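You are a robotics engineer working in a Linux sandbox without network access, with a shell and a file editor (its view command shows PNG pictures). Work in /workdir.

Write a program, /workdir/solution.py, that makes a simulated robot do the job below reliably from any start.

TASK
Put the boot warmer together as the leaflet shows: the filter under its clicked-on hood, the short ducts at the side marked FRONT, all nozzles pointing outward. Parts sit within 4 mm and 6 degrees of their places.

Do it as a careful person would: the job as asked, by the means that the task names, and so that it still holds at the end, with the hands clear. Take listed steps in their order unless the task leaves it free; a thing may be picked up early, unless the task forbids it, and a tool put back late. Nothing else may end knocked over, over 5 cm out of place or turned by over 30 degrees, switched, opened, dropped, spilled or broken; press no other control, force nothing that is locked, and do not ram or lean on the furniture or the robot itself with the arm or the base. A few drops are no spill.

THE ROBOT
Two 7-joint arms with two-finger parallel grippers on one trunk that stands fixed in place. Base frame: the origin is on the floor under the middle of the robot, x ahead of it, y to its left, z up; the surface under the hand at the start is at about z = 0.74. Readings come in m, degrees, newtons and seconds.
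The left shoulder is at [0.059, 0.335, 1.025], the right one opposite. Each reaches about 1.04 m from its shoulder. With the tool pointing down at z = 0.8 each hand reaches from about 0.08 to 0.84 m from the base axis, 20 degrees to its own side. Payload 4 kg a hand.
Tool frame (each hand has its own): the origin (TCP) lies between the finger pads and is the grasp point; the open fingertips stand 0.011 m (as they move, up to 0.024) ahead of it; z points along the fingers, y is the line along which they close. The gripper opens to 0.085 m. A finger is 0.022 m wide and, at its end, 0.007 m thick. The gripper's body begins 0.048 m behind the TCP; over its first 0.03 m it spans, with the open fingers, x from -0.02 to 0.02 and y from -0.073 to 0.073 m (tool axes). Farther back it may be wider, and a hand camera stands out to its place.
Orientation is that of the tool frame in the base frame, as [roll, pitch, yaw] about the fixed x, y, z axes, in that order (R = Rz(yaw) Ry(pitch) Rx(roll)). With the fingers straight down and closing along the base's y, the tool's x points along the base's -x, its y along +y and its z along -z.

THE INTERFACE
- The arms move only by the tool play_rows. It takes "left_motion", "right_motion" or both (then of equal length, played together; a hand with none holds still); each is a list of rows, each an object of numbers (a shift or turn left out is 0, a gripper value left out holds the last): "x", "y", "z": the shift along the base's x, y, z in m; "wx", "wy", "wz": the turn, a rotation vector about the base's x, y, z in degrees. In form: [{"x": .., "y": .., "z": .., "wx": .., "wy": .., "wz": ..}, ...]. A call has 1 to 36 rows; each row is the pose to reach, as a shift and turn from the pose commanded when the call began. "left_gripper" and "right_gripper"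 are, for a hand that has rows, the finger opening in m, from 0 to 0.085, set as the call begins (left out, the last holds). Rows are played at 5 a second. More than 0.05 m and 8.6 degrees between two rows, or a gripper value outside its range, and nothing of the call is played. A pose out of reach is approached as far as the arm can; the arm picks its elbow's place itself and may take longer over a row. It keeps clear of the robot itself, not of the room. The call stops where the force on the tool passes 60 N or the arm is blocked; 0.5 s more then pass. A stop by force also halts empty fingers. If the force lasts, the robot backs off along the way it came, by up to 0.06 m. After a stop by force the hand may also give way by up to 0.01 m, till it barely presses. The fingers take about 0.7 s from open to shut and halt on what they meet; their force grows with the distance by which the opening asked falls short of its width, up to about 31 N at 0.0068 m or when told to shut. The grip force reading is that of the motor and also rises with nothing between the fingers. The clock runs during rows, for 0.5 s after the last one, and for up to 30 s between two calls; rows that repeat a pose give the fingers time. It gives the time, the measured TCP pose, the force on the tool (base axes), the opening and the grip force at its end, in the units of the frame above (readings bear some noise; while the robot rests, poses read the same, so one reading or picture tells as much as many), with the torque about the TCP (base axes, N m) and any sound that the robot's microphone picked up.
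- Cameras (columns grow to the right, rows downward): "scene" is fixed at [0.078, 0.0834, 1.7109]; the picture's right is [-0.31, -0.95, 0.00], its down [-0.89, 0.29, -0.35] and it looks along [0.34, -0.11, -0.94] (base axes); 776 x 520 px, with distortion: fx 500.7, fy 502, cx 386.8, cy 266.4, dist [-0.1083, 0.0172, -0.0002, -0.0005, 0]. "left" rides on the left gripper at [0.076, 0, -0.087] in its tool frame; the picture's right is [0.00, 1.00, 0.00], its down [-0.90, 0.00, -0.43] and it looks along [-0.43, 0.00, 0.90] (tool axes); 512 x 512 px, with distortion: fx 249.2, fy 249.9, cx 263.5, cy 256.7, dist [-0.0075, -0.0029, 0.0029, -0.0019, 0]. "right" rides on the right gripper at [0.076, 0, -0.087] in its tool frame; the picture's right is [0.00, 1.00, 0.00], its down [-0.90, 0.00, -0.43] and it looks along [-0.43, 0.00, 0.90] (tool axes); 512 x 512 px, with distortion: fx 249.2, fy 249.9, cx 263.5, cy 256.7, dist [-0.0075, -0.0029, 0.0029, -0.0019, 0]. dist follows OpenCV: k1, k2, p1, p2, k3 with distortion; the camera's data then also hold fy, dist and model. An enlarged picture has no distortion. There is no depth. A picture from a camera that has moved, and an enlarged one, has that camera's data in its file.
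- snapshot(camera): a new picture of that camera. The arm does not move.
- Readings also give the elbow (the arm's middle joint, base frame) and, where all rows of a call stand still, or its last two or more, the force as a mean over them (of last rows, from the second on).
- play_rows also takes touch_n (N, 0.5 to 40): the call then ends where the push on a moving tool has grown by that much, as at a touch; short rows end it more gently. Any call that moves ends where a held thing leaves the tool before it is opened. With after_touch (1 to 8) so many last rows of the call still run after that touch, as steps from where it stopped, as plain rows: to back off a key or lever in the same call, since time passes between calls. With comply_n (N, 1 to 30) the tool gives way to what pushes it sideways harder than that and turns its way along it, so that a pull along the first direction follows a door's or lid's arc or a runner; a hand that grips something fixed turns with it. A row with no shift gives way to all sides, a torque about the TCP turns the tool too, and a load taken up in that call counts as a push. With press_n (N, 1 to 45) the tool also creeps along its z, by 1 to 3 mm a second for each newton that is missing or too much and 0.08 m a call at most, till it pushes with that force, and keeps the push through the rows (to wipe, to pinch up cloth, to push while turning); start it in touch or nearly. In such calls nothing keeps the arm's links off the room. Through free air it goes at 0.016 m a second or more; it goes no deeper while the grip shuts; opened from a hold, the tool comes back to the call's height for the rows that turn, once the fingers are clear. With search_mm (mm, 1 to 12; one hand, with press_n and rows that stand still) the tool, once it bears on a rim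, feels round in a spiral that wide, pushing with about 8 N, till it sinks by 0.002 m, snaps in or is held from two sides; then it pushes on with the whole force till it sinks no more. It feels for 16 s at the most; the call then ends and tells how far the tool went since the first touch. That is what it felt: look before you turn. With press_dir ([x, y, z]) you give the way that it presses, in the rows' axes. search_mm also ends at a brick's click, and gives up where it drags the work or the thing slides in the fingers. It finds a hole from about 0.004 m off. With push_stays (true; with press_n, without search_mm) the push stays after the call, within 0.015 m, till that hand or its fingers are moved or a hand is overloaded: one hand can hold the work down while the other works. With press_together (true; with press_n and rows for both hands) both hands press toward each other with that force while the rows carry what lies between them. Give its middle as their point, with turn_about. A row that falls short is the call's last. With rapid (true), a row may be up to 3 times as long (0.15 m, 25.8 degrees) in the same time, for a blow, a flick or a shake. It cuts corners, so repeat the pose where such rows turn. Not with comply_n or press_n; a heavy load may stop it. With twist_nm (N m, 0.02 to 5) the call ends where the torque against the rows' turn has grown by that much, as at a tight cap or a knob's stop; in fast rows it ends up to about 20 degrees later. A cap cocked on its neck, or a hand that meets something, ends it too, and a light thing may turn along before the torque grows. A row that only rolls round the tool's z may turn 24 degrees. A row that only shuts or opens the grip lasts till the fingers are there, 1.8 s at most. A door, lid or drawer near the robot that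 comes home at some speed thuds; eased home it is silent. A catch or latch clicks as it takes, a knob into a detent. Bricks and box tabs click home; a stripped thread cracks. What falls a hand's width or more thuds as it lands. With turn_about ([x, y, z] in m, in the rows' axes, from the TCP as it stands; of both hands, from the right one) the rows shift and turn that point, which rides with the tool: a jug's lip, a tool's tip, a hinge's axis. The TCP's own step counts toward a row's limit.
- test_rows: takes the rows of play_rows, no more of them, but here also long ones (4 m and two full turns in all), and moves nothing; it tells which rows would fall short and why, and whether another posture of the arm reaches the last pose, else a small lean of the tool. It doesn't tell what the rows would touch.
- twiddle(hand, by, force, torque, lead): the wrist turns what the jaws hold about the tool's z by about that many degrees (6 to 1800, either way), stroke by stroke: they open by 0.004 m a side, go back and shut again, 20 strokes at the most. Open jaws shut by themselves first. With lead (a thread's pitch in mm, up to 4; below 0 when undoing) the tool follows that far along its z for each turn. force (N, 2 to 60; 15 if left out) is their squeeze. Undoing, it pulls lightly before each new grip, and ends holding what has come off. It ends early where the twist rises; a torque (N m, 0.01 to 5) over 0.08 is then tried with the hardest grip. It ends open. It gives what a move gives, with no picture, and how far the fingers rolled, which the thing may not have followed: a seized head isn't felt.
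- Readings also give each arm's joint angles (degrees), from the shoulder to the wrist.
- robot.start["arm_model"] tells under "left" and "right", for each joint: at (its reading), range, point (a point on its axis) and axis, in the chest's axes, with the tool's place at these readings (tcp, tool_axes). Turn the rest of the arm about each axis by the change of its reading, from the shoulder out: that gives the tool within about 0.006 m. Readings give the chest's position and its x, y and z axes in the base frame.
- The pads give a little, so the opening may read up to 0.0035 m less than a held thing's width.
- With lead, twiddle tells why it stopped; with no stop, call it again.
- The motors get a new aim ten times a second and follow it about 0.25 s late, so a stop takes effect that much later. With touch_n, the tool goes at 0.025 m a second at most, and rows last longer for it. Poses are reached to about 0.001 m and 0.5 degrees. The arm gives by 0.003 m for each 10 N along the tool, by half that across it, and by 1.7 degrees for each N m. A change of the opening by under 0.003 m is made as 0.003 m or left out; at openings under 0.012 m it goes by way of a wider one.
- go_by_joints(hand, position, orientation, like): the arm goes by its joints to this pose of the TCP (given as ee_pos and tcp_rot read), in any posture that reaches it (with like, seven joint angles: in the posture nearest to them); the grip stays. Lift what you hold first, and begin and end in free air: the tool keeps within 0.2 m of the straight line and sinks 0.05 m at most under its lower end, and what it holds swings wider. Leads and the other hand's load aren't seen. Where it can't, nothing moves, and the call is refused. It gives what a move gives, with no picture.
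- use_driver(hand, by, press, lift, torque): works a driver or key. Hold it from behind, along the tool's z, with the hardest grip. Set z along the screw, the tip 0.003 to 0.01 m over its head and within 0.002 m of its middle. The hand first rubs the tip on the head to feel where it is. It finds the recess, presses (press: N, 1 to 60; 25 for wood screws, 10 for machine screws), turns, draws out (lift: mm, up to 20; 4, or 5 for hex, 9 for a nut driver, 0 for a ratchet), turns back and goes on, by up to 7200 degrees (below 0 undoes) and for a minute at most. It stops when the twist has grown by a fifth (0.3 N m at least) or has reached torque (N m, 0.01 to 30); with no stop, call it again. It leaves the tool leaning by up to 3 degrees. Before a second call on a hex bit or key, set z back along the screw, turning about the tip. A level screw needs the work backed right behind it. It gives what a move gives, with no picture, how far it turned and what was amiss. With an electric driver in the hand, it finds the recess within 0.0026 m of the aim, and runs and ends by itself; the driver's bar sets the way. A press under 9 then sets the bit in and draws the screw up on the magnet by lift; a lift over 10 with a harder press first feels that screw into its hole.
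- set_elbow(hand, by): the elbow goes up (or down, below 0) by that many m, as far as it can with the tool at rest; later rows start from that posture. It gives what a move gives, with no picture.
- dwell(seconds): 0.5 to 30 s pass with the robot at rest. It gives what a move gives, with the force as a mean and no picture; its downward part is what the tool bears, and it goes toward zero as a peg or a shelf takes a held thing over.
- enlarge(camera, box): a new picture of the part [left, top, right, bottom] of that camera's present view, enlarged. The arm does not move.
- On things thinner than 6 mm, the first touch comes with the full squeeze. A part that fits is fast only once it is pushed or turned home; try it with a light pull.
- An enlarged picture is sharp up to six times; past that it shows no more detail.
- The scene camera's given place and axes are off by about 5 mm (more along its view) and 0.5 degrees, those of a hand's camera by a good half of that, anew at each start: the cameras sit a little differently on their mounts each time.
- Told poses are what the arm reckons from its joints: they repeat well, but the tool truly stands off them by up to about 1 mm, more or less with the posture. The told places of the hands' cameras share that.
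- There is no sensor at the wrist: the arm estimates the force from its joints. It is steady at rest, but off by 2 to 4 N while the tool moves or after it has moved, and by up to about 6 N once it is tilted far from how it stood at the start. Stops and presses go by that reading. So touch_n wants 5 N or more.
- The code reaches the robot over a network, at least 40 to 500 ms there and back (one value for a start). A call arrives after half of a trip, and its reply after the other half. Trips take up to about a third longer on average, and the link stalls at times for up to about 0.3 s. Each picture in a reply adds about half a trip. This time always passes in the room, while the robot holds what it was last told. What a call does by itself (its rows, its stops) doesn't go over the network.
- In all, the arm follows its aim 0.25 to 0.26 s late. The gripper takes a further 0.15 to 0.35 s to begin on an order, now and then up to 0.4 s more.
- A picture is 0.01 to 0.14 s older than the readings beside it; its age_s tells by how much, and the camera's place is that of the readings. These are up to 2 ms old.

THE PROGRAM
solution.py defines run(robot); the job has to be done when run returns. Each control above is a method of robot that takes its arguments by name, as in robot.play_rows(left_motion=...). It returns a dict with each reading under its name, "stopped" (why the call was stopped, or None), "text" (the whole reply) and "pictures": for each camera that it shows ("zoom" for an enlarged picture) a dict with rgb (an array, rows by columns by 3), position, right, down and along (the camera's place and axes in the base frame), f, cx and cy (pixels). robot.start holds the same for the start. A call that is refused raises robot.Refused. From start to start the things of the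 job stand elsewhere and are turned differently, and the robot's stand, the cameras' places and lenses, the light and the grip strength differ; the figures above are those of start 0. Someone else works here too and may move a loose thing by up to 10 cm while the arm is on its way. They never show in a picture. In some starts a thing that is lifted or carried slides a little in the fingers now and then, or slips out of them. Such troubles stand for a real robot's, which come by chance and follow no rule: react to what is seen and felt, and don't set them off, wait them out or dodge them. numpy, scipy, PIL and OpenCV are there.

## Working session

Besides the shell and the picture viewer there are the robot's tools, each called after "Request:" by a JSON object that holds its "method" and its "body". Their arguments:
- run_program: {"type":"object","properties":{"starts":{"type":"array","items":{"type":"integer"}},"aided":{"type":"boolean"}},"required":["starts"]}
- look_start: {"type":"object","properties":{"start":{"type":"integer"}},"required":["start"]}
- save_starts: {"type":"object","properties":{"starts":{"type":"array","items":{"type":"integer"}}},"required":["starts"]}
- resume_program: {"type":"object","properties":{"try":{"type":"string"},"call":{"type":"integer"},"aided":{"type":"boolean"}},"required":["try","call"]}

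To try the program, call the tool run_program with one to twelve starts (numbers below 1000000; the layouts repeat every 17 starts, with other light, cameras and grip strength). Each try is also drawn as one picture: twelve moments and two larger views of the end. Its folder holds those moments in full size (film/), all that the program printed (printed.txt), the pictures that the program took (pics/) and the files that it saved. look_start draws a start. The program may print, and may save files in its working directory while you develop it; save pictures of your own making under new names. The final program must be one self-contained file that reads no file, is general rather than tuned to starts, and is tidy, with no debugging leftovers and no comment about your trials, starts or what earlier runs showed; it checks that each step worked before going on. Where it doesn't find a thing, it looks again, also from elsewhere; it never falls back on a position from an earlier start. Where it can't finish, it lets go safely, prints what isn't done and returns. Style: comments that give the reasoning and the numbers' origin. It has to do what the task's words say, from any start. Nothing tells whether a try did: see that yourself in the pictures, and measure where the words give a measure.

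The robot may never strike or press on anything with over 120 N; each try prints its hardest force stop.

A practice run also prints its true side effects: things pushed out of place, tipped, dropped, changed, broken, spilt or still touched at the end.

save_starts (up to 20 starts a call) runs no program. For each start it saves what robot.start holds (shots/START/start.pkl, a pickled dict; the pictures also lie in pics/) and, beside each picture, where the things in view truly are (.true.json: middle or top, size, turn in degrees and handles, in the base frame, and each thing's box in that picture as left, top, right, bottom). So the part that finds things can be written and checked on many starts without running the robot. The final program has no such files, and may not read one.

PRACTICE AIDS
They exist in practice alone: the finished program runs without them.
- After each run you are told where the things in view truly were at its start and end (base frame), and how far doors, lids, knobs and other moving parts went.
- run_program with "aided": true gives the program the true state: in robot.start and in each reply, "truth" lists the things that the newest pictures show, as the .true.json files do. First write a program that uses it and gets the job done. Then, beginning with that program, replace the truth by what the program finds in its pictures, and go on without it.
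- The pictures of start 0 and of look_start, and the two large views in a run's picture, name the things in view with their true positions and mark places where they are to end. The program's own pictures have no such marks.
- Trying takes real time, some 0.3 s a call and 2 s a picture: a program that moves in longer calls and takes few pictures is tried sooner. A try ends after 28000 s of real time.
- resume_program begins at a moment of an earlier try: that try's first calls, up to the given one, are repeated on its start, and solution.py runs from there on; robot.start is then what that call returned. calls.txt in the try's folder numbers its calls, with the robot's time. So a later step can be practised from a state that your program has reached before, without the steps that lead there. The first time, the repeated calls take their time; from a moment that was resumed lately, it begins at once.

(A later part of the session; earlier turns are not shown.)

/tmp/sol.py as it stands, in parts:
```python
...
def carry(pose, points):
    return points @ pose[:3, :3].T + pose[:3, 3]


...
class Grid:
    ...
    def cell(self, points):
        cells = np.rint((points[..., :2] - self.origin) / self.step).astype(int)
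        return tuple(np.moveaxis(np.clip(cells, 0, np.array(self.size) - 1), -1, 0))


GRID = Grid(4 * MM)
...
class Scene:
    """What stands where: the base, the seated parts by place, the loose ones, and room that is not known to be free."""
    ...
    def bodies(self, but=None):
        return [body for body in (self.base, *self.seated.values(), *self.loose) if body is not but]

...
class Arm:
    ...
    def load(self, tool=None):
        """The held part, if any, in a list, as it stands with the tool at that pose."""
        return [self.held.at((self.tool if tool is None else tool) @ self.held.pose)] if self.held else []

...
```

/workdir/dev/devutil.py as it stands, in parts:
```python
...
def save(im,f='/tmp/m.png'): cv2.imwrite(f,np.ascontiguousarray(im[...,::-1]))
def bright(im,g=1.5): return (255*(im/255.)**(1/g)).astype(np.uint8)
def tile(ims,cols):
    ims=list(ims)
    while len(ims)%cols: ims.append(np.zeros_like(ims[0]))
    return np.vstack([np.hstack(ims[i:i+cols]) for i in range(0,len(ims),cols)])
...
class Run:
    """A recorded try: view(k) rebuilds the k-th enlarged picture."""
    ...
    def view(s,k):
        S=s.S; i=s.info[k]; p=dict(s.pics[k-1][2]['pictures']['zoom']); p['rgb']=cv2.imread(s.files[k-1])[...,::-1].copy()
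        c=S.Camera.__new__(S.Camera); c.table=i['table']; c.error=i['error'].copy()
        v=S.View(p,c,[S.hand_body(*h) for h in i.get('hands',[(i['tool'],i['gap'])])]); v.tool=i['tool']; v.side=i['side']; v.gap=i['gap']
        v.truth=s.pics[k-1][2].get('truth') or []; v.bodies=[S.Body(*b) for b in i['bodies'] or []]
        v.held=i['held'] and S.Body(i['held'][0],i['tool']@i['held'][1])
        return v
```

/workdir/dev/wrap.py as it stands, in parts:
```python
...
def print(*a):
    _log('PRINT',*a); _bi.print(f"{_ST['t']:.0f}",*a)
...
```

Request:
{"method": "run_program", "body": {"starts": [17,21,22,25], "aided": true}}

```text
start 17: the program ran to its end; ended at 415 s after 182 calls; force stops 0; side effects: none; picture: runs/013_start17/film.png
truly, at the start (base frame, m): boot warmer base middle [0.524, 0.057, 0.768], turned -173.0 degrees; long air duct middle [0.55, 0.181, 0.8], turned -88.0 degrees; orange nozzle middle [0.441, 0.187, 0.784], turned -84.0 degrees; long air duct middle [0.518, -0.12, 0.8], turned -124.0 degrees; orange nozzle middle [0.456, -0.111, 0.784], turned -176.0 degrees; short air duct middle [0.56, 0.283, 0.773], turned -102.0 degrees; orange nozzle middle [0.34, 0.197, 0.784], turned -67.0 degrees; short air duct middle [0.61, -0.128, 0.773], turned -94.0 degrees; orange nozzle middle [0.402, -0.194, 0.784], turned -104.0 degrees; charcoal filter middle [0.354, 0.127, 0.765], turned -59.0 degrees; filter hood middle [0.365, -0.034, 0.75], turned -158.0 degrees; silver stud middle [0.359, -0.335, 0.762], turned -90.0 degrees; red heel stud middle [0.359, -0.38, 0.765], turned -90.0 degrees; short stud block middle [0.359, -0.38, 0.749], turned -90.0 degrees; yellow toe cleat middle [0.359, -0.425, 0.762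], turned -90.0 degrees
truly, at the end (base frame, m): boot warmer base middle [0.524, 0.057, 0.768], turned -173.0 degrees; long air duct middle [0.55, 0.181, 0.8], turned -88.0 degrees; orange nozzle middle [0.441, 0.187, 0.784], turned -84.0 degrees; long air duct middle [0.518, -0.12, 0.8], turned -124.0 degrees; orange nozzle middle [0.456, -0.111, 0.784], turned -176.0 degrees; short air duct middle [0.56, 0.283, 0.773], turned -102.0 degrees; orange nozzle middle [0.34, 0.197, 0.784], turned -67.0 degrees; short air duct middle [0.61, -0.128, 0.773], turned -94.0 degrees; orange nozzle middle [0.402, -0.194, 0.784], turned -104.0 degrees; charcoal filter middle [0.524, 0.057, 0.787], turned -173.0 degrees; filter hood middle [0.336, -0.012, 0.752], turned -120.0 degrees; silver stud middle [0.359, -0.543, 0.762], turned -90.0 degrees; silver stud middle [0.359, -0.335, 0.762], turned -90.0 degrees; long stud block middle [0.359, -0.61, 0.749], turned -90.0 degrees; yellow toe cleat middle [0.359, -0.425, 0.762], turned -90.0 degrees; red heel stud middle [0.359, -0.38, 0.765], turned -90.0 degrees
194 Looking again: dropped on purpose.
396 Looking again: the hood is not as it was thought to be.
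407 Looking again: the left hand did not get through: out of reach.
408 Looking again: the left hand did not get through: out of reach.
409 Looking again: the left hand did not get through: out of reach.
410 Looking again: the left hand did not get through: out of reach.
411 Looking again: the left hand did not get through: out of reach.
412 Looking again: the left hand did not get through: out of reach.
413 Looking again: the left hand did not get through: out of reach.
414 Looking again: the left hand did not get through: out of reach.
415 Not done: hood, long duct, long duct, short duct, short duct, nozzle, nozzle, nozzle, nozzle, the hood's click, the last check

start 21: the program ran to its end; ended at 1667 s after 448 calls; force stops 0; side effects: warmer filter on the floor; picture: runs/013_start21/film.png
truly, at the start (base frame, m): boot warmer base middle [0.548, -0.091, 0.768], turned 95.0 degrees; long air duct middle [0.575, 0.07, 0.8], turned -53.0 degrees; orange nozzle middle [0.45, 0.089, 0.784], turned 92.0 degrees; long air duct middle [0.603, -0.253, 0.8], turned -124.0 degrees; orange nozzle middle [0.422, -0.284, 0.784], turned 84.0 degrees; short air duct middle [0.541, 0.141, 0.773], turned -66.0 degrees; orange nozzle middle [0.332, 0.08, 0.784], turned -60.0 degrees; short air duct middle [0.589, -0.357, 0.773], turned 140.0 degrees; orange nozzle middle [0.318, -0.286, 0.784], turned -64.0 degrees; charcoal filter middle [0.353, 0.001, 0.765], turned -77.0 degrees; filter hood middle [0.385, -0.108, 0.75], turned -124.0 degrees; silver stud middle [0.359, -0.485, 0.762], turned -90.0 degrees; red heel stud middle [0.359, -0.53, 0.765], turned -90.0 degrees; short stud block middle [0.359, -0.53, 0.749], turned -90.0 degrees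; boot warmer leaflet middle [0.769, -0.118, 0.873], turned -85.0 degrees; yellow toe cleat middle [0.359, -0.575, 0.762], turned -90.0 degrees
truly, at the end (base frame, m): boot warmer base middle [0.548, -0.091, 0.768], turned 95.0 degrees; long air duct middle [0.575, 0.07, 0.8], turned -53.0 degrees; orange nozzle middle [0.45, 0.089, 0.784], turned 92.0 degrees; long air duct middle [0.603, -0.253, 0.8], turned -124.0 degrees; orange nozzle middle [0.422, -0.284, 0.784], turned 84.0 degrees; short air duct middle [0.541, 0.141, 0.773], turned -66.0 degrees; orange nozzle middle [0.332, 0.08, 0.784], turned -60.0 degrees; short air duct middle [0.589, -0.357, 0.773], turned 140.0 degrees; orange nozzle middle [0.318, -0.286, 0.784], turned -64.0 degrees; charcoal filter middle [0.545, 0.028, 0.007], turned -49.0 degrees; filter hood middle [0.385, -0.111, 0.75], turned -121.0 degrees; yellow toe cleat middle [0.359, -0.575, 0.762], turned -90.0 degrees; red heel stud middle [0.359, -0.53, 0.765], turned -90.0 degrees; silver stud middle [0.359, -0.692, 0.762], turned -90.0 degrees; silver stud middle [0.359, -0.485, 0.762], turned -90.0 degrees; short stud block middle [0.359, -0.53, 0.749], turned -90.0 degrees
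152 Looking again: dropped on purpose.
272 Looking again: the filter is not as it was thought to be.
416 Looking again: the filter slipped out of the fingers.
594 Looking again: no filter is to be seen.
771 Looking again: no filter is to be seen.
947 Looking again: no filter is to be seen.
1122 Looking again: no filter is to be seen.
1298 Looking again: no filter is to be seen.
1472 Looking again: no filter is to be seen.
1644 Looking again: no filter is to be seen.
1667 Not done: filter, hood, long duct, long duct, short duct, short duct, nozzle, nozzle, nozzle, nozzle, the hood's click, the last check

start 22: the program ran to its end; ended at 413 s after 187 calls; force stops 0; side effects: none; picture: runs/013_start22/film.png
truly, at the start (base frame, m): boot warmer base middle [0.64, 0.091, 0.768], turned -44.0 degrees; long air duct middle [0.595, 0.26, 0.8], turned -25.0 degrees; orange nozzle middle [0.404, 0.039, 0.784], turned -55.0 degrees; long air duct middle [0.806, -0.019, 0.8], turned -89.0 degrees; orange nozzle middle [0.648, -0.146, 0.784], turned -34.0 degrees; short air duct middle [0.421, 0.189, 0.773], turned -66.0 degrees; orange nozzle middle [0.344, 0.138, 0.784], turned -15.0 degrees; short air duct middle [0.87, -0.094, 0.773], turned 141.0 degrees; orange nozzle middle [0.743, -0.194, 0.784], turned -36.0 degrees; charcoal filter middle [0.496, -0.062, 0.765], turned 98.0 degrees; filter hood middle [0.55, -0.137, 0.75], turned -4.0 degrees
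truly, at the end (base frame, m): boot warmer base middle [0.64, 0.091, 0.768], turned -44.0 degrees; long air duct middle [0.595, 0.26, 0.8], turned -25.0 degrees; orange nozzle middle [0.404, 0.039, 0.784], turned -55.0 degrees; long air duct middle [0.806, -0.019, 0.8], turned -89.0 degrees; orange nozzle middle [0.648, -0.146, 0.784], turned -34.0 degrees; short air duct middle [0.421, 0.189, 0.773], turned -66.0 degrees; orange nozzle middle [0.344, 0.138, 0.784], turned -15.0 degrees; short air duct middle [0.87, -0.094, 0.773], turned 141.0 degrees; orange nozzle middle [0.743, -0.194, 0.784], turned -36.0 degrees; charcoal filter middle [0.42, -0.056, 0.765], turned 0.0 degrees; filter hood middle [0.55, -0.137, 0.75], turned -4.0 degrees; silver stud middle [0.774, -0.337, 0.762], turned -45.0 degrees; boot warmer leaflet middle [0.871, 0.156, 0.873], turned -45.0 degrees
106 Looking again: dropped on purpose.
215 Looking again: something seems to have been moved.
400 Looking again: the right hand did not get through: out of reach.
408 Looking again: the right hand did not get through: out of reach.
408 Looking again: the right hand did not get through: out of reach.
409 Looking again: the right hand did not get through: out of reach.
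410 Looking again: the right hand did not get through: out of reach.
411 Looking again: the right hand did not get through: out of reach.
412 Looking again: the right hand did not get through: out of reach.
412 Looking again: the right hand did not get through: out of reach.
413 Not done: filter, hood, long duct, long duct, short duct, short duct, nozzle, nozzle, nozzle, nozzle, the hood's click, the last check

start 25: the program ran to its end; ended at 3277 s after 1110 calls; force stops 10, the hardest at 92 N; side effects: none; picture: runs/013_start25/film.png
truly, at the start (base frame, m): boot warmer base middle [0.527, -0.114, 0.768], turned -96.0 degrees; long air duct middle [0.522, 0.04, 0.8], turned -175.0 degrees; orange nozzle middle [0.364, 0.068, 0.784], turned -72.0 degrees; long air duct middle [0.569, -0.265, 0.8], turned 125.0 degrees; orange nozzle middle [0.446, -0.282, 0.784], turned -90.0 degrees; short air duct middle [0.558, 0.161, 0.773], turned -77.0 degrees; orange nozzle middle [0.343, 0.14, 0.784], turned -118.0 degrees; short air duct middle [0.594, -0.359, 0.773], turned -86.0 degrees; orange nozzle middle [0.483, -0.409, 0.784], turned -69.0 degrees; charcoal filter middle [0.329, -0.08, 0.765], turned -67.0 degrees; filter hood middle [0.363, -0.286, 0.75], turned 41.0 degrees; silver stud middle [0.359, -0.485, 0.762], turned -90.0 degrees; red heel stud middle [0.359, -0.53, 0.765], turned -90.0 degrees; short stud block middle [0.359, -0.53, 0.749], turned -90.0 degrees; yellow toe cleat middle [0.359, -0.575, 0.762], turned -90.0 degrees; silver stud middle [0.359, -0.693, 0.762], turned -90.0 degrees
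truly, at the end (base frame, m): boot warmer base middle [0.527, -0.114, 0.768], turned -96.0 degrees; long air duct middle [0.562, -0.182, 0.84], turned 84.0 degrees; orange nozzle middle [0.587, -0.056, 0.929], turned 84.0 degrees; long air duct middle [0.575, -0.055, 0.84], turned 84.0 degrees; orange nozzle middle [0.573, -0.184, 0.929], turned 84.0 degrees; short air duct middle [0.492, -0.046, 0.813], turned -96.0 degrees; orange nozzle middle [0.467, -0.172, 0.874], turned -96.0 degrees; short air duct middle [0.479, -0.173, 0.813], turned -96.0 degrees; orange nozzle middle [0.456, -0.428, 0.756], turned 0.0 degrees; charcoal filter middle [0.528, -0.114, 0.787], turned -96.0 degrees; filter hood middle [0.527, -0.114, 0.807], turned 84.0 degrees; yellow toe cleat middle [0.359, -0.575, 0.762], turned -90.0 degrees; red heel stud middle [0.359, -0.53, 0.765], turned -90.0 degrees; silver stud middle [0.359, -0.693, 0.762], turned -90.0 degrees; silver stud middle [0.359, -0.485, 0.762], turned -90.0 degrees; short stud block middle [0.359, -0.53, 0.749], turned -90.0 degrees
138 Looking again: dropped on purpose.
387 Looking again: the hood is not as it was thought to be.
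566 Looking again: dropped on purpose.
994 Looking again: dropped on purpose.
1361 Looking again: dropped on purpose.
1638 Looking again: the right hand did not get through: stopped in row 15 (right hand): the force on the tool passed its limit at 66 N (the readings are from after the stop); the commanded pose is now the measured one.
1748 Looking again: the right hand did not get through: stopped in row 14 (right hand): the force on the tool passed its limit at 65 N (the readings are from after the stop); the commanded pose is now the measured one.
1856 Looking again: the right hand did not get through: stopped in row 14 (right hand): the force on the tool passed its limit at 69 N (the readings are from after the stop); the commanded pose is now the measured one.
2061 Looking again: the right hand did not get through: stopped in row 14 (right hand): the force on the tool passed its limit at 71 N (the readings are from after the stop); the commanded pose is now the measured one.
2259 Looking again: the right hand did not get through: stopped in row 14 (right hand): the force on the tool passed its limit at 70 N (the readings are from after the stop); the commanded pose is now the measured one.
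2458 Looking again: the right hand did not get through: stopped in row 14 (right hand): the force on the tool passed its limit at 70 N (the readings are from after the stop); the commanded pose is now the measured one.
2656 Looking again: the right hand did not get through: stopped in row 14 (right hand): the force on the tool passed its limit at 69 N (the readings are from after the stop); the commanded pose is now the measured one.
2857 Looking again: the right hand did not get through: stopped in row 14 (right hand): the force on the tool passed its limit at 69 N (the readings are from after the stop); the commanded pose is now the measured one.
3059 Looking again: the right hand did not get through: stopped in row 14 (right hand): the force on the tool passed its limit at 66 N (the readings are from after the stop); the commanded pose is now the measured one.
3260 Looking again: the right hand did not get through: stopped in row 8 (right hand): the force on the tool passed its limit at 92 N (the readings are from after the stop); the commanded pose is now the measured one.
3277 Not done: nozzle, the last check
```

```bash
cd /workdir/runs && for n in 17 21 22; do echo "=== $n"; sed -n '/CHAOS/,$p' 013_start$n/log.txt | sed -E 's/(no|lo|sh)\[[-0-9,]*\]0\/[0-9.]* ?//g' | cut -c1-250 | head -22; done
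```

```text
=== 17
[ 193.9 c97 p30] CHAOS drop hood [471.1, 26.2, 913.1]
[ 193.9 c97 p30] PRINT Looking again: dropped on purpose.
[ 256.1 c120 p36] SCENE 6 views; base [523.7, 57.0, 770.0] -173.5 seated [0] [0.81, -0.11, -0.19, -0.15, -0.19, -0.15, -0.09, -0.07, -0.14, -0.09] loose ho[480,43,807]92/0.88
[ 256.1 c120 p36] PLAN place 1 hood DETOUR left w 71.0 tilt 2 0 from [480.0, 43.0, 807.0] lean 92 to [336.0, -12.0, 752.0] lean 90 real 246
[ 289.1 c128 p38]   refit hood [0.1, 0.0, 1.1] 2.2 [0.96, 0.96, 0.87] vs truth [-0.6, -0.1, 0.6] yaw -32.0 lean 90.3/90
[ 296.8 c132 p38]   feel 0.1 F [0.2, 1.2, 1.0]
[ 300.1 c134 p38]   gap 70.8
[ 307.5 c140 p41]   held [0.5, -0.1, 0.0] turn [-0.2, -0.3, 0.2] n 3 0.77 [0.84, 0.65] vs truth [0.2, -0.3, 1.4] yaw -82.9 lean 90.3/90
[ 314.2 c146 p44]   held [-0.4, 0.0, -0.0] turn [0.0, 0.3, 0.1] n 3 0.78 [0.89, 0.7] vs truth [0.3, 0.8, 0.2] yaw 6.9 lean 89.7/89
[ 323.6 c150 p44]   feel 6.9 F [0.9, 1.6, -0.7]
[ 327.4 c153 p45]   refit hood [0.5, 0.4, 0.3] 0.3 [0.97, 0.98, 0.97] vs truth [0.5, 0.4, 0.8] yaw 14.4 lean 90.2/90
[ 327.4 c153 p45] PLAN place 1 hood DETOUR left w 71.0 tilt 40 -50 from [337.0, -12.0, 753.0] lean 90 to [320.0, -112.0, 750.0] lean 0 real 301
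[ 333.0 c155 p45] CHAOS belief hood [-16.3, 17.5, 0.0]
[ 345.7 c162 p47]   refit hood [4.2, -10.7, 0.2] 13.4 [0.48, 0.53, 0.59] vs truth [-11.6, 7.2, 0.9] yaw -84.3 lean 90.5/90
[ 345.7 c162 p47]   way up [0.59, 0.63, 0.69, 0.68]
[ 345.7 c162 p47] PLAN place 1 hood DETOUR left w 25.0 tilt -37 50 from [330.0, -17.0, 756.0] lean 170 to [372.0, 36.0, 776.0] lean 90 real 337
[ 396.3 c171 p49] PRINT Looking again: the hood is not as it was thought to be.
[ 406.7 c174 p49] PRINT Looking again: the left hand did not get through: out of reach.
[ 407.8 c175 p49] PRINT Looking again: the left hand did not get through: out of reach.
[ 408.8 c176 p49] PRINT Looking again: the left hand did not get through: out of reach.
[ 409.8 c177 p49] PRINT Looking again: the left hand did not get through: out of reach.
[ 410.8 c178 p49] PRINT Looking again: the left hand did not get through: out of reach.
=== 21
[ 152.1 c60 p20] CHAOS drop filter [492.3, -64.0, 943.5]
[ 152.1 c60 p20] PRINT Looking again: dropped on purpose.
[ 215.0 c83 p26] SCENE 6 views; base [549.1, -90.9, 769.9] 95.5 seated [] [-0.14, -0.13, -0.11, -0.11, -0.14, -0.2, -0.09, -0.05, -0.11, -0.12] loose fi[281,-15,745]89/0.86 ho[386,-111,750]0/0.85 
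[ 215.0 c83 p26] PLAN place 0 filter DETOUR right w 60.0 tilt -39 50 from [281.0, -15.0, 745.0] lean 89 to [388.0, -20.0, 765.0] lean 0 real 246
[ 259.8 c85 p26] CHAOS belief filter [-22.2, 9.0, 0.0]
[ 272.1 c91 p28] PRINT Looking again: the filter is not as it was thought to be.
[ 338.5 c115 p34] SCENE 6 views; base [548.8, -90.9, 769.9] 95.5 seated [] [-0.14, -0.13, -0.11, -0.13, -0.15, -0.19, -0.08, -0.05, -0.1, -0.09] loose fi[281,-15,745]89/0.83 ho[386,-111,750]0/0.84 
[ 338.5 c115 p34] PLAN place 0 filter DETOUR right w 60.0 tilt -39 50 from [281.0, -15.0, 745.0] lean 89 to [388.0, -20.0, 765.0] lean 0 real 348
[ 392.8 c123 p36]   refit filter [0.7, 1.2, 1.1] 0.7 [0.97, 0.97, 0.97] vs truth [0.5, 0.1, -0.8] yaw 62.5 lean 89.7/90
[ 400.2 c127 p36]   feel 0.1 F [1.6, -1.0, -0.2]
[ 406.8 c131 p36]   gap 60.0
[ 416.2 c134 p36]    play {} z [364.6, -37.9, 943.6] F [0.6, -0.9, -1.8] stopped in row 9 (right hand): the held thing left the tool; the commanded pose is now the HEARD thud, thud, thud 
[ 416.2 c134 p36] PRINT Looking again: the filter slipped out of the fingers.
[ 594.1 c182 p50] SCENE 14 views; base [548.8, -91.3, 769.9] 95.5 seated [] [-0.16, -0.1, -0.1, -0.12, -0.13, -0.16, -0.07, -0.06, -0.08, -0.09] loose ho[386,-111,750]0/0.85 
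[ 594.1 c182 p50] PRINT Looking again: no filter is to be seen.
[ 771.3 c226 p64] SCENE 14 views; base [548.8, -91.4, 769.9] 95.5 seated [] [-0.15, -0.11, -0.1, -0.13, -0.13, -0.14, -0.08, -0.07, -0.09, -0.08] loose ho[386,-111,750]0/0.85 
[ 771.3 c226 p64] PRINT Looking again: no filter is to be seen.
[ 946.6 c270 p78] SCENE 14 views; base [548.7, -91.2, 769.9] 95.5 seated [] [-0.17, -0.11, -0.1, -0.12, -0.13, -0.13, -0.08, -0.06, -0.1, -0.08] loose ho[386,-111,750]0/0.85 
[ 946.6 c270 p78] PRINT Looking again: no filter is to be seen.
[1122.5 c314 p92] SCENE 14 views; base [548.8, -91.2, 769.9] 95.5 seated [] [-0.16, -0.11, -0.09, -0.12, -0.13, -0.15, -0.07, -0.05, -0.08, -0.08] loose ho[386,-111,750]0/0.84 
[1122.5 c314 p92] PRINT Looking again: no filter is to be seen.
[1297.6 c358 p106] SCENE 14 views; base [548.8, -91.2, 769.9] 95.5 seated [] [-0.16, -0.1, -0.1, -0.14, -0.13, -0.15, -0.07, -0.06, -0.09, -0.09] loose ho[386,-111,750]0/0.85 
=== 22
[ 105.9 c56 p20] CHAOS drop filter [494.2, -61.7, 893.1]
[ 105.9 c56 p20] PRINT Looking again: dropped on purpose.
[ 168.2 c79 p26] SCENE 6 views; base [640.1, 91.5, 770.0] -43.9 seated [] [-0.07, -0.1, -0.1, -0.08, -0.17, -0.17, -0.08, -0.08, -0.12, -0.05] loose fi[657,-80,746]88/0.72 ho[550,-142,750]0/0.64
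[ 168.2 c79 p26] PLAN place 0 filter DETOUR right w 60.0 tilt -1 0 from [657.0, -80.0, 746.0] lean 89 to [508.0, -16.0, 747.0] lean 90 real 177
[ 202.4 c81 p26] CHAOS belief filter [-79.4, -50.5, 0.0]
[ 214.7 c85 p27] PRINT Looking again: something seems to have been moved.
[ 273.5 c108 p33] SCENE 6 views; base [640.0, 91.3, 770.0] -44.0 seated [] [-0.11, -0.1, -0.1, -0.1, -0.13, -0.12, -0.07, -0.08, -0.11, -0.04] loose fi[657,-80,746]88/0.73 ho[550,-136,750]0/0.77
[ 273.5 c108 p33] PLAN place 0 filter DETOUR right w 60.0 tilt -2 0 from [657.0, -80.0, 746.0] lean 88 to [508.0, -16.0, 747.0] lean 90 real 261
[ 309.8 c116 p35]   refit filter [-0.2, -1.0, 0.6] 1.9 [0.92, 0.93, 0.93] vs truth [-0.4, -0.6, -0.4] yaw -39.9 lean 89.8/90
[ 313.1 c118 p35]   feel -0.8 F [1.6, -0.5, 0.2]
[ 318.4 c122 p35]   gap 60.0
[ 325.8 c128 p38]   held [-0.4, 0.2, -0.0] turn [-0.1, 0.3, 0.2] n 3 0.86 [0.88, 0.48] vs truth [-0.7, 1.1, 0.1] yaw 0.5 lean 89.7/90
[ 330.6 c134 p41]   held [-0.1, -0.3, -0.1] turn [0.1, -0.2, 0.2] n 3 0.89 [0.84, 0.48] vs truth [-0.8, 0.5, -1.0] yaw -69.4 lean 89.7/90
[ 337.9 c138 p41]   feel 5.7 F [1.9, -0.4, 0.5]
[ 341.0 c141 p42]   refit filter [0.4, -0.1, -0.2] 0.5 [0.68, 0.67, 0.67] vs truth [-0.6, 0.9, -0.2] yaw -27.7 lean 89.8/90
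[ 341.0 c141 p42] PLAN place 0 filter DETOUR right w 60.0 tilt -40 50 from [508.0, -16.0, 747.0] lean 90 to [420.0, -56.0, 765.0] lean 0 real 314
[ 364.4 c150 p44]   refit filter [0.6, -1.2, 0.0] 0.6 [0.94, 0.93, 0.85] vs truth [0.0, -0.2, -0.2] yaw -68.0 lean 89.7/90
[ 371.1 c154 p44]   feel -0.2 F [0.6, -1.0, 2.3]
[ 376.4 c158 p44]   gap 60.0
[ 384.4 c164 p47]   held [-0.4, -0.0, 0.6] turn [0.0, -0.3, -0.2] n 3 0.91 [0.73, 0.74] vs truth [0.2, 0.3, 0.5] yaw 0.3 lean 0.3/0
[ 389.1 c170 p50]   held [-0.1, 0.2, 0.1] turn [0.1, 0.2, -0.3] n 3 0.9 [0.79, 0.81] vs truth [0.2, -0.2, 0.1] yaw 0.1 lean 0.4/1
[ 395.1 c173 p50]   feel 6.4 F [1.9, -0.6, 1.0]
```

```bash
cd /workdir/runs && sed -n '/CHAOS/,$p' 013_start25/log.txt | sed -E 's/(no|lo|sh)\[[-0-9,]*\]0\/[0-9.]* ?//g; s/\[(-?[0-9.]+, ){9}-?[0-9.]+\]//' | grep -v "feel\|gap\|refit base\|seated?" | cut -c1-210 | head -72
```

```text
[ 137.9 c60 p20] CHAOS drop filter [403.5, -93.1, 950.9]
[ 137.9 c60 p20] PRINT Looking again: dropped on purpose.
[ 203.1 c83 p26] SCENE 6 views; base [526.3, -113.9, 769.9] -96.1 seated []  loose fi[417,-118,745]88/0.81 ho[363,-287,750]0/0.90
[ 203.1 c83 p26] PLAN place 0 filter DETOUR left w 60.0 tilt -38 50 from [417.0, -118.0, 745.0] lean 88 to [320.0, -176.0, 765.0] lean 0 real 188
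[ 238.7 c91 p28]   refit filter [-0.8, 1.3, 1.7] 1.3 [0.93, 0.93, 0.75] vs truth [-1.7, 0.7, -0.2] yaw -84.2 lean 89.5/90
[ 258.1 c103 p31]   held [0.0, 0.2, 0.0] turn [-0.1, -0.2, 0.0] n 3 0.72 [0.88, 0.56] vs truth [-0.2, 0.8, 1.3] yaw -0.2 lean 0.2/179
[ 265.1 c109 p34]   held [0.2, -0.2, -0.1] turn [-0.1, -0.3, 0.0] n 3 0.73 [0.96, 0.95] vs truth [-0.6, 0.3, 1.3] yaw -0.1 lean 0.5/179
[ 278.6 c116 p35]   refit filter [-0.8, -1.0, 0.2] 0.5 [0.95, 0.94, 0.91] vs truth [-0.8, -1.0, 0.2] yaw -0.5 lean 0.0/180
[ 278.6 c116 p35] PLAN place 0 filter direct right w 14.0 tilt 0 0 from [319.0, -177.0, 765.0] lean 0 to [526.0, -114.0, 787.0] lean 0 real 251
[ 317.2 c125 p37]   refit filter [0.6, 1.0, -0.0] 0.8 [0.95, 0.93, 0.96] vs truth [-0.2, -0.1, 0.2] yaw 0.3 lean 0.0/180
[ 335.9 c138 p40]   held [-0.6, -0.0, 0.0] turn [0.5, 0.1, -0.1] n 3 0.88 [0.93, 0.73] vs truth [-1.0, -0.1, 0.0] yaw -0.3 lean 0.6/179
[ 342.5 c144 p43]   held [0.0, 0.2, 0.0] turn [0.1, 0.1, 0.1] n 3 0.87 [0.91, 0.7] vs truth [-1.0, -0.8, -0.0] yaw 0.0 lean 0.1/179
[ 359.1 c153 p45] PLAN place 1 hood direct right w 71.0 tilt 0 0 from [363.0, -287.0, 750.0] lean 0 to [526.0, -115.0, 806.0] lean 0 real 310
[ 386.6 c162 p47] PRINT Looking again: the hood is not as it was thought to be.
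[ 454.5 c186 p53] SCENE 6 views; base [526.4, -114.0, 769.9] -96.1 seated [0]  loose ho[410,-305,750]0/0.85
[ 454.5 c186 p53] PLAN place 1 nozzle DETOUR right w 32.6 tilt 0 0 from [446.0, -283.0, 784.0] lean 0 to [360.0, -52.0, 784.0] lean 0 real 395
[ 491.1 c194 p55]   refit nozzle [-0.4, -0.5, -0.0] 0.3 [0.91, 0.92, 0.92] vs truth [-0.3, -1.3, -0.2] yaw -0.0 lean 0.0/0
[ 511.1 c205 p58]   held [0.3, 0.1, 0.0] turn [0.1, 0.2, 0.0] n 3 0.75 [0.89, 0.69] vs truth [0.6, -0.7, -0.1] yaw -0.1 lean 0.3/1
[ 518.0 c211 p61]   held [-0.1, -0.2, 0.0] turn [0.1, 0.1, -0.1] n 3 0.74 [0.95, 0.83] vs truth [0.8, -0.3, -0.3] yaw 0.4 lean 0.4/1
[ 531.4 c218 p62]   refit nozzle [-0.2, 0.0, 0.0] 0.4 [0.96, 0.96, 0.95] vs truth [0.8, -1.0, -0.2] yaw 0.4 lean 0.0/0
[ 531.4 c218 p62] PLAN place 1 hood direct right w 25.0 tilt 0 0 from [410.0, -305.0, 750.0] lean 0 to [526.0, -114.0, 806.0] lean 0 real 451
[ 551.3 c227 p64]   refit hood [1.3, -0.2, 0.0] 0.1 [0.98, 0.98, 0.98] vs truth [0.6, -1.3, 0.5] yaw -0.2 lean 0.0/0
[ 566.0 c235 p64] CHAOS drop hood [412.2, -305.2, 858.9]
[ 566.0 c235 p64] PRINT Looking again: dropped on purpose.
[ 628.5 c258 p70] SCENE 6 views; base [526.3, -114.0, 769.9] -96.1 seated [0]  loose ho[377,-267,750]0/0.89
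[ 628.5 c258 p70] PLAN place 1 hood direct right w 25.0 tilt 0 0 from [377.0, -267.0, 750.0] lean 0 to [526.0, -114.0, 806.0] lean 0 real 525
[ 658.4 c266 p72]   refit hood [-0.2, 1.0, 0.0] 0.1 [0.93, 0.93, 0.93] vs truth [-0.5, -0.1, 0.5] yaw 0.6 lean 0.0/0
[ 670.5 c274 p75]   held [0.1, 0.4, 0.0] turn [-0.0, 0.1, -0.2] n 3 0.76 [0.9, 0.57] vs truth [-0.6, -0.1, 0.7] yaw 0.6 lean 0.3/0
[ 677.1 c280 p78]   held [0.2, -0.1, 0.0] turn [-0.1, 0.1, -0.0] n 3 0.75 [0.93, 0.51] vs truth [-0.7, -0.2, 0.5] yaw -0.1 lean 0.4/0
[ 689.5 c285 p78]    play {'press_n': 12, 'press_dir': [0, 0, -1]} z [526.5, -113.7, 831.1] F [-5.6, -0.3, 12.3]   
[ 691.2 c286 p78]    play {'press_n': 20, 'press_dir': [0, 0, -1]} z [526.3, -114.1, 830.3] F [-8.7, -2.5, 20.2]  HEARD snap 
[ 692.9 c287 p78]    play {'press_n': 6, 'press_dir': [0, 0, -1]} z [526.4, -114.1, 830.3] F [-5.1, 0.0, 5.4]   
[ 697.0 c291 p80] PLAN place 2 long duct direct right w 32.6 tilt 0 0 from [521.0, 40.0, 800.0] lean 0 to [562.0, -182.0, 840.0] lean 0 real 586
[ 718.2 c300 p82]   refit long duct [1.3, -1.4, 0.1] 0.1 [0.95, 0.95, 0.95] vs truth [0.7, -1.5, 0.5] yaw 0.4 lean 0.0/0
[ 741.1 c314 p85]   held [1.0, 0.3, -0.0] turn [0.1, 0.4, -0.0] n 3 0.93 [0.81, 0.67] vs truth [-0.0, -0.1, 0.4] yaw 0.3 lean 0.5/0
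[ 747.8 c320 p88]   held [0.2, 0.1, 0.0] turn [-0.1, -0.1, -0.2] n 3 0.92 [0.84, 0.68] vs truth [-0.0, -0.2, 0.4] yaw 0.2 lean 0.2/0
[ 762.6 c328 p90] PLAN place 3 long duct direct right w 44.6 tilt 0 0 from [569.0, -266.0, 800.0] lean 0 to [575.0, -55.0, 841.0] lean 0 real 640
[ 787.7 c337 p92]   refit long duct [1.1, -0.8, 0.1] 1.7 [0.95, 0.92, 0.92] vs truth [1.0, -1.3, 0.6] yaw 0.2 lean 0.0/0
[ 806.1 c348 p95]   held [0.1, 0.2, -0.0] turn [0.5, 0.3, -0.3] n 3 0.81 [0.88, 0.68] vs truth [0.1, -1.2, -0.2] yaw -0.2 lean 0.4/0
[ 812.5 c354 p98]   held [-0.5, -0.4, -0.0] turn [0.0, 0.1, -0.0] n 3 0.83 [0.91, 0.7] vs truth [0.6, -1.4, 0.0] yaw -0.2 lean 0.2/0
[ 827.1 c362 p100] PLAN place 4 short duct direct right w 32.6 tilt 0 0 from [594.0, -359.0, 773.0] lean 0 to [478.0, -174.0, 813.0] lean 0 real 703
[ 850.3 c371 p102]   refit short duct [-1.1, -0.8, 0.1] 0.5 [0.97, 0.96, 0.95] vs truth [-0.9, -1.1, 0.1] yaw 0.2 lean 0.0/0
[ 870.9 c384 p105]   held [0.1, 0.4, -0.0] turn [0.3, 0.7, 0.1] n 3 0.84 [0.85, 0.56] vs truth [-1.0, -0.2, -0.2] yaw -0.3 lean 1.1/1
[ 877.2 c390 p108]   held [-0.0, -0.3, -0.0] turn [0.2, 0.1, 0.1] n 3 0.86 [0.85, 0.6] vs truth [-1.3, -0.3, -0.7] yaw -0.3 lean 0.2/0
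[ 891.6 c398 p110] PLAN place 5 short duct direct left w 32.6 tilt 0 0 from [557.0, 161.0, 773.0] lean 0 to [491.0, -46.0, 813.0] lean 0 real 763
[ 915.3 c407 p112]   refit short duct [-0.5, -0.8, 0.1] 0.2 [0.95, 0.95, 0.94] vs truth [-1.8, -1.0, 0.1] yaw 0.2 lean 0.0/0
[ 930.3 c417 p115]   held [0.4, -0.2, -0.1] turn [0.0, 0.1, -0.2] n 3 0.88 [0.79, 0.56] vs truth [-1.2, 0.1, -0.0] yaw -0.1 lean 0.4/0
[ 936.7 c423 p118]   held [0.1, 0.4, -0.1] turn [-0.2, 0.0, 0.1] n 3 0.86 [0.85, 0.59] vs truth [-1.0, 0.1, -0.3] yaw -0.2 lean 0.4/0
[ 951.3 c431 p120] PLAN place 6 nozzle direct right w 32.6 tilt 0 0 from [359.0, -51.0, 784.0] lean 0 to [572.0, -183.0, 929.0] lean 0 real 818
[ 972.8 c440 p122]   refit nozzle [1.4, -1.0, 0.0] 0.1 [0.92, 0.92, 0.92] vs truth [0.9, -1.0, -0.2] yaw 0.4 lean 0.0/0
[ 993.6 c449 p122]    play {'right_gripper': 0.085} z [460.4, -111.0, 1007.3] F [-1.9, -0.3, -2.9]  HEARD thud 
[ 993.6 c449 p122] CHAOS drop nozzle [460.4, -111.0, 1007.3]
[ 993.6 c449 p122] PRINT Looking again: dropped on purpose.
[1059.6 c473 p128] SCENE 6 views; base [526.5, -113.8, 770.0] -96.1 seated [0, 1, 2, 3, 5]  loose no[478,-134,843]9/0.85
[1258.3 c517 p142] SCENE 14 views; base [526.5, -114.3, 770.0] -96.1 seated [0, 1, 2, 3, 4, 5]  loose no[478,-135,843]8/0.84
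[1258.3 c517 p142] PLAN place 6 nozzle DETOUR right w 32.6 tilt 7 0 from [478.0, -135.0, 843.0] lean 9 to [356.0, -92.0, 784.0] lean 0 real 1081
[1288.5 c525 p144]   refit nozzle [1.3, 0.2, 1.0] 0.6 [0.92, 0.9, 0.94] vs truth [0.2, -0.4, -0.1] yaw 0.4 lean 8.2/8
[1308.5 c538 p147]   held [-0.7, 0.1, 0.0] turn [0.4, 0.1, -0.1] n 3 0.83 [0.92, 0.67] vs truth [0.8, -1.1, 0.4] yaw 0.5 lean 0.5/1
[1315.1 c544 p150]   held [-0.1, -0.1, 0.0] turn [0.1, 0.2, -0.0] n 3 0.82 [0.87, 0.67] vs truth [-0.1, -0.9, 0.0] yaw -0.1 lean 0.2/0
[1324.1 c548 p151]   refit nozzle [-0.5, 0.3, 0.0] 0.2 [0.95, 0.95, 0.96] vs truth [0.5, -0.7, -0.2] yaw 0.2 lean 0.0/0
[1324.1 c548 p151] PLAN place 6 nozzle direct right w 32.6 tilt 0 0 from [483.0, -410.0, 784.0] lean 0 to [573.0, -184.0, 929.0] lean 0 real 1134
[1341.3 c557 p153]   refit nozzle [-0.9, -0.5, 0.0] 0.2 [0.93, 0.94, 0.94] vs truth [-0.6, -1.1, -0.2] yaw 0.2 lean 0.0/0
[1361.4 c566 p153]    play {'right_gripper': 0.085} z [512.6, -342.4, 1006.9] F [-0.5, 0.2, -0.1]  HEARD thud 
[1361.4 c566 p153] CHAOS drop nozzle [512.6, -342.4, 1006.9]
[1361.4 c566 p153] PRINT Looking again: dropped on purpose.
[1425.0 c589 p159] SCENE 6 views; base [526.5, -114.1, 770.0] -96.1 seated [0, 1, 2, 3, 4, 5]  loose no[456,-429,756]90/0.87
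[1425.0 c589 p159] PLAN place 6 nozzle direct right w 32.6 tilt 0 0 from [354.0, -91.0, 784.0] lean 0 to [573.0, -183.0, 929.0] lean 0 real 1207
[1445.9 c597 p161]   refit nozzle [1.3, -0.8, 0.0] 0.7 [0.94, 0.94, 0.94] vs truth [0.7, -0.5, -0.2] yaw 0.3 lean 0.0/0
[1468.9 c610 p164]   held [0.2, 0.3, -0.0] turn [0.1, 0.0, -0.0] n 3 0.97 [0.88, 0.58] vs truth [0.5, -0.3, -0.3] yaw -0.1 lean 0.2/0
[1483.5 c618 p166] PLAN place 7 nozzle direct right w 32.6 tilt 0 0 from [364.0, 68.0, 784.0] lean 0 to [587.0, -57.0, 929.0] lean 0 real 1259
[1507.0 c627 p168]   refit nozzle [0.2, -1.0, 0.0] 0.4 [0.94, 0.94, 0.94] vs truth [-0.3, -0.9, -0.2] yaw 0.4 lean 0.0/0
[1531.6 c641 p171]   held [0.1, -0.1, -0.0] turn [0.2, 0.1, -0.0] n 3 0.96 [0.82, 0.62] vs truth [0.8, -0.8, -0.8] yaw -0.2 lean 0.4/0
```

```bash
cd /workdir/dev && cat calls.py | head -30; sed -n '/1531.6/,$p' ../runs/013_start25/log.txt | grep "PLAN\|play\|swing" | cut -c1-190 | head -12; tail -12 ../runs/013_start22/log.txt | head -4 | cut -c1-200; python3 - <<'E'
import pickle,numpy as np
for n,a,b in ((17,165,176),(22,172,181),(21,126,135)):
    rec=pickle.load(open(f'/workdir/runs/013_start{n}/rec.pkl','rb'))['rec']; print('==',n)
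    for i in range(a,b):
        name,k,r=rec[i]
        if name=='enlarge' or r is None: continue
        h=k.get('hand') or ('left' if 'left_motion' in k else 'right')
        m=k.get(h+'_motion')
        print(i+1,name,h,m and len(m),m and np.round(list(m[-1].values()),2).tolist(),'->',r[h+'_ee_pos'],r[h+'_tcp_rot'],np.round(r[h+'_joint angles']).astype(int).tolist(),r[h+'_finger_gap'],r['stopped'] and r['stopped'][:60])
    if n==22: print(rec[177][2]['text'][:900])
E
```

```text
from devutil import *
S=load(); R=Run(S,sys.argv[1]); a,b=int(sys.argv[2]),int(sys.argv[3])
for n in range(a,b+1):
    name,k,r=R.rec[n-1]
    if name!='play_rows': print(n,name,k); continue
    h='left' if 'left_motion' in k else 'right'; m=k[h+'_motion']
    f=lambda w:[round(w[c]*(1e3 if len(c)==1 else 1),1) for c in('x','y','z','wx','wy','wz')]
    print(n,h,len(m),'first',f(m[0]),'last',f(m[-1]),{a:b for a,b in k.items() if 'motion' not in a})
    if r:
        t=tool_of(S,r,h); p=S.posture(h,t)
        print('    ->',r['t'],r[h+'_ee_pos'],r[h+'_tcp_rot'],'j',r[h+'_joint angles'],'model len/bend/roll',np.round(p[1],3),np.round(p[2:]),r['stopped'])
        if 'text' in sys.argv: print(r['text'])
[1546.1 c649 p173] PLAN place 8 nozzle direct right w 32.6 tilt 0 0 from [342.0, 139.0, 784.0] lean 0 to [469.0, -173.0, 874.0] lean 0 real 1315
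[1607.5 c678 p180] PLAN place 9 nozzle DETOUR right w 45.0 tilt -50 33 from [456.0, -429.0, 756.0] lean 90 to [380.0, -276.0, 784.0] lean 0 real 1371
[1637.7 c684 p180]    play {} z [472.4, -478.5, 861.1] F [-1.2, 1.8, 1.7] stopped in row 15 (right hand): the force on the tool passed its limit at 66 N (the readin  
[1712.8 c708 p186] PLAN place 9 nozzle DETOUR right w 45.0 tilt -50 33 from [456.0, -429.0, 756.0] lean 91 to [388.0, -280.0, 784.0] lean 0 real 1446
[1747.7 c713 p186]    play {} z [475.4, -480.8, 847.9] F [-1.9, 0.2, 0.0] stopped in row 14 (right hand): the force on the tool passed its limit at 65 N (the readin  
[1820.7 c736 p192] PLAN place 9 nozzle DETOUR right w 45.0 tilt -50 33 from [456.0, -429.0, 756.0] lean 90 to [388.0, -280.0, 784.0] lean 0 real 1523
[1855.5 c741 p192]    play {} z [476.3, -480.4, 847.8] F [-1.4, 1.8, -0.3] stopped in row 14 (right hand): the force on the tool passed its limit at 69 N (the readin  
[2033.8 c788 p206] PLAN place 9 nozzle DETOUR right w 45.0 tilt -51 33 from [456.0, -429.0, 756.0] lean 91 to [352.0, -228.0, 784.0] lean 0 real 1674
[2060.6 c793 p206]    play {} z [473.9, -478.3, 855.5] F [-3.5, 2.3, 2.3] stopped in row 14 (right hand): the force on the tool passed its limit at 71 N (the readin  
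[2231.9 c840 p220] PLAN place 9 nozzle DETOUR right w 45.0 tilt -51 33 from [456.0, -429.0, 756.0] lean 91 to [352.0, -228.0, 784.0] lean 0 real 1813
[2259.1 c845 p220]    play {} z [476.1, -479.1, 852.6] F [0.4, -0.4, 2.4] stopped in row 14 (right hand): the force on the tool passed its limit at 70 N (the readin  
[2430.4 c892 p234] PLAN place 9 nozzle DETOUR right w 45.0 tilt -51 33 from [456.0, -429.0, 756.0] lean 91 to [352.0, -228.0, 784.0] lean 0 real 1950
[ 397.9 c176 p51]   refit filter [-4.2, -0.4, 0.0] 0.1 [0.75, 0.75, 0.75] vs truth [-4.2, -0.4, 0.0] yaw 0.1 lean 0.0/0
[ 397.9 c176 p51] PLAN place 0 filter direct left w 14.0 tilt 0 0 from [416.0, -56.0, 765.0] lean 0 to [640.0, 91.0, 787.0] lean 0 real 367
[ 400.4 c177 p51] PRINT Looking again: the right hand did not get through: out of reach.
[ 407.6 c180 p51] PRINT Looking again: the right hand did not get through: out of reach.
== 17
166 go_by_joints left None None -> [0.3653, -0.0548, 1.11] [-179.9, 0.1, 145.6] [37, 27, -27, 62, 12, 93, 154] 0.0853 None
167 play_rows left 3 [-0.0, -0.0, 0.0, 0.14, 0.03, -0.03] -> [0.3652, -0.0548, 1.1102] [-179.9, 0.1, 145.6] [37, 27, -27, 62, 12, 93, 154] 0.0853 None
168 play_rows left 15 [0.0, -0.0, -0.2, 28.77, 25.73, 3.04] -> [0.3658, -0.0546, 0.9054] [168.1, -37.2, 152.8] [44, 65, -21, 38, 12, 117, 153] 0.0853 None
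170 play_rows left 5 [-0.01, 0.01, -0.1, -0.19, -0.27, -0.02] -> [0.3559, -0.0463, 0.8094] [167.8, -36.9, 152.8] [44, 69, -19, 48, 12, 103, 153] 0.0433 None
172 go_by_joints right None None -> [0.4002, -0.6, 1.11] [-179.9, 0.0, 0.2] [-61, 20, -33, 74, 10, 89, 29] 0.0848 None
173 play_rows right 3 [-0.0, 0.0, 0.0, -0.1, -0.0, -0.2] -> [0.4002, -0.6, 1.1101] [-179.9, -0.1, -0.3] [-61, 20, -33, 74, 10, 89, 29] 0.0848 None
174 play_rows left 13 [0.0, 0.0, 0.3, -28.83, -25.48, -3.16] -> [0.3566, -0.0465, 0.9431] [168.2, -36.4, 152.7] [48, 59, -8, 41, 2, 118, 158] 0.0433 None
175 play_rows left 9 [0.0, 0.0, 0.17, -28.38, -25.3, -3.06] -> [0.3571, -0.0469, 0.9484] [168.7, -35.9, 152.5] [48, 58, -8, 41, 2, 118, 158] 0.0433 None
176 play_rows left 9 [0.0, 0.0, 0.16, -27.72, -25.12, -2.9] -> [0.3578, -0.0472, 0.9538] [169.2, -35.3, 152.2] [47, 58, -10, 41, 3, 118, 157] 0.0433 None
== 22
173 play_rows right 12 [-0.0, -0.0, -0.03, -0.05, -0.02, -0.08] -> [0.4382, -0.0559, 0.7701] [179.6, 50.3, -0.4] [23, 75, -4, 46, -16, 105, -23] 0.06 stopped in row 12 (right hand): the force on the tool change
174 play_rows right 1 [0.0, 0.0, 0.0, 0.0, 0.0, 0.0] -> [0.4382, -0.0559, 0.7701] [179.6, 50.3, -0.4] [23, 75, -4, 46, -16, 105, -23] 0.0728 None
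175 play_rows right 7 [0.05, -0.0, 0.04, 0.0, 0.0, 0.0] -> [0.484, -0.057, 0.8101] [-179.9, 49.6, -0.3] [18, 80, -22, 28, -2, 117, -31] 0.0728 None
177 play_rows right 13 [0.0, 0.0, 0.3, -0.39, -49.6, -0.03] -> [0.4824, -0.0575, 0.8246] [-179.9, 49.5, -0.7] [17, 79, -27, 29, 2, 117, -34] 0.0728 None
178 go_by_joints left None None -> [0.4005, 0.6002, 1.1098] [-180.0, -0.1, 0.0] [-62, 20, -35, 74, 11, 89, 28] 0.0848 None
179 play_rows left 3 [-0.0, -0.0, 0.0, -0.0, 0.1, -0.0] -> [0.3995, 0.6, 1.1098] [-179.9, -0.1, 0.0] [-62, 20, -35, 74, 11, 89, 29] 0.0848 None
180 play_rows right 13 [0.0, 0.0, 0.29, -0.73, -49.49, -0.03] -> [0.483, -0.0576, 0.8371] [-179.9, 49.0, -0.7] [16, 78, -31, 30, 4, 117, -35] 0.0728 None
181 play_rows right 13 [0.0, 0.0, 0.27, -0.72, -48.99, -0.03] -> [0.4842, -0.0578, 0.85] [-179.0, 48.5, -0.6] [15, 77, -31, 31, 4, 117, -36] 0.0728 None
t: 405.7
left_ee_pos: [0.4005, 0.6002, 1.1098]
left_tcp_rot: [-180.0, -0.1, 0.0]
left_contact_force: [1.6, -0.1, -0.2]
left_ft_torque: [0.06, 0.14, 0.07]
left_finger_gap: 0.0848
left_finger_force: 0.1
left_joint angles: [-61.6, 19.9, -34.6, 74.1, 11.1, 89.2, 28.4]
left_elbow: [0.121, 0.4559, 1.4218]
right_ee_pos: [0.4824, -0.0576, 0.8247]
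right_tcp_rot: [-179.9, 49.5, -0.7]
right_contact_force: [2.8, 0.2, -0.1]
right_ft_torque: [-0.16, 0.33, 0.04]
right_finger_gap: 0.0728
right_finger_force: 0.0
right_joint angles: [16.6, 79.2, -27.0, 29.3, 1.6, 117.2, -33.6]
right_elbow: [0.4572, -0.2181, 1.1059]
chest position: [-0.0001, -0.0001, 1.0246]
chest axes: [[1.0, 0.0, 0.0], [0.0, 1.0, 0.0], [0.0, 0.0, 1.0]]
== 21
127 play_rows right 7 [-0.01, 0.01, -0.02, -0.18, -0.26, -0.27] -> [0.2998, -0.0311, 0.7659] [179.7, -39.5, 138.2] [-8, 62, -49, 111, 9, 35, 103] 0.0784 None
128 play_rows right 3 [0.0, 0.0, -0.0, -0.02, 0.27, 0.32] -> [0.3014, -0.0315, 0.765] [179.7, -39.5, 138.2] [-8, 63, -49, 111, 9, 35, 103] 0.0784 None
129 play_rows right 3 [-0.0, 0.0, 0.0, -0.02, 0.27, 0.32] -> [0.3009, -0.0303, 0.765] [-179.7, -39.9, 138.6] [-8, 63, -49, 110, 9, 37, 104] 0.0784 None
130 play_rows right 3 [-0.0, -0.0, 0.0, 0.06, -0.34, -0.46] -> [0.3004, -0.0312, 0.7652] [-179.9, -39.4, 138.2] [-8, 62, -48, 110, 9, 36, 103] 0.0784 None
131 play_rows right 1 [0.0, 0.0, 0.0, 0.0, 0.0, 0.0] -> [0.3002, -0.0313, 0.7657] [-179.8, -39.5, 138.2] [-8, 62, -48, 110, 9, 36, 103] 0.06 None
132 play_rows right 3 [0.0, 0.0, 0.03, 0.27, 0.01, 0.0] -> [0.3011, -0.0314, 0.795] [179.7, -40.0, 138.5] [-9, 60, -51, 110, 8, 39, 103] 0.06 None
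133 play_rows right 20 [0.04, -0.0, 0.15, -46.75, 3.02, -98.88] -> [0.3402, -0.0335, 0.9442] [179.8, 1.2, 34.4] [36, 21, -14, 101, 6, 60, -18] 0.06 None
134 play_rows right 20 [0.05, -0.01, -0.02, 27.82, 52.28, -115.52] -> [0.3646, -0.0379, 0.9436] [-179.8, 25.1, -26.2] [26, 31, -4, 91, -20, 74, -48] 0.0048 stopped in row 9 (right hand): the held thing left the tool;
135 go_by_joints left None None -> [0.3998, 0.6005, 1.1103] [-179.9, -0.1, 0.1] [-61, 20, -34, 74, 11, 89, 29] 0.0852 None
```

```bash
cd /workdir/dev && export OMP_NUM_THREADS=1 && grep -h "  held" ../runs/012_start21/log.txt | cut -c18-60 | tr '\n' '|' | cut -c1-900; echo; cat > t23.py <<'E'
from devutil import *
S=load()
def heights(sc):
    H=(sc.unknown*np.arange(1,S.LAYERS+1)[:,None,None]).max(0); im=cv2.applyColorMap((H*255/S.LAYERS).astype(np.uint8),cv2.COLORMAP_TURBO)[...,::-1].copy(); im[H==0]=0
    for b in sc.bodies(): im[S.GRID.cell(S.carry(b.pose,b.shape.points))]=(255,255,255)
    return cv2.resize(im[::-1,::-1],None,fx=2.2,fy=2.2,interpolation=cv2.INTER_NEAREST)
R=Run(S,'013_start25'); ims=[]
for ks in (range(154,160),range(193,207)):
    views=[R.view(k) for k in ks]; last=R.view(ks[-1]+1)
    sc=S.Scene(views,last.bodies[0],last and R.info[ks[-1]+1]['seated']); ims.append(heights(sc))
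h,w=ims[0].shape[:2]
ims+= [cv2.resize(bright(R.view(k).rgb),(w,h)) for k in (195,196)]
save(tile(ims,2))
E
python3 t23.py
```

```text
  held [0.7, 0.3, 0.0] turn [-0.1, -0.4, -0|  held [-0.7, 0.2, 0.0] turn [-0.1, 0.2, 0.|  held [0.4, -0.0, 0.0] turn [0.1, 0.4, -0.|   held [-0.5, 0.2, 0.0] turn [-0.2, 0.0, 0|   held [0.7, 0.1, -0.0] turn [0.1, 0.3, 0.|   held [0.5, 0.4, -3.3] turn [0.1, 0.4, -0|   held [0.4, -0.2, -6.2] turn [0.7, 1.3, -|   held [-0.4, 0.1, 0.0] turn [0.1, 0.6, -0|   held [-0.0, -0.2, 0.0] turn [-0.0, 0.2, |   held [0.9, 0.2, 0.0] turn [-0.4, 0.2, -0|   held [0.1, 0.5, -3.0] turn [0.3, 1.0, -0|   held [0.4, 0.1, -6.7] turn [-0.2, 1.3, -|   held [-0.1, 0.0, 0.0] turn [0.6, 0.2, -0|   held [-0.4, -0.4, 6.7] turn [-0.2, -1.8,|   held [1.0, 0.7, 17.2] turn [-0.4, 0.8, 0|   held [-0.0, 0.2, 0.0] turn [-0.0, -0.2, |]   held [0.7, -0.1, 0.0] turn [0.4, -0.2, |]   held [0.1, 0.1, 0.0] turn [-0.0, 0.2, 0|]   held [-0.8, 0.1, -0.0] turn [0.1, 0.2, |]   held [0.1, -0.5, -0.0] turn [0.0, -0.0,|]   held [0.3, 0.5, 
```

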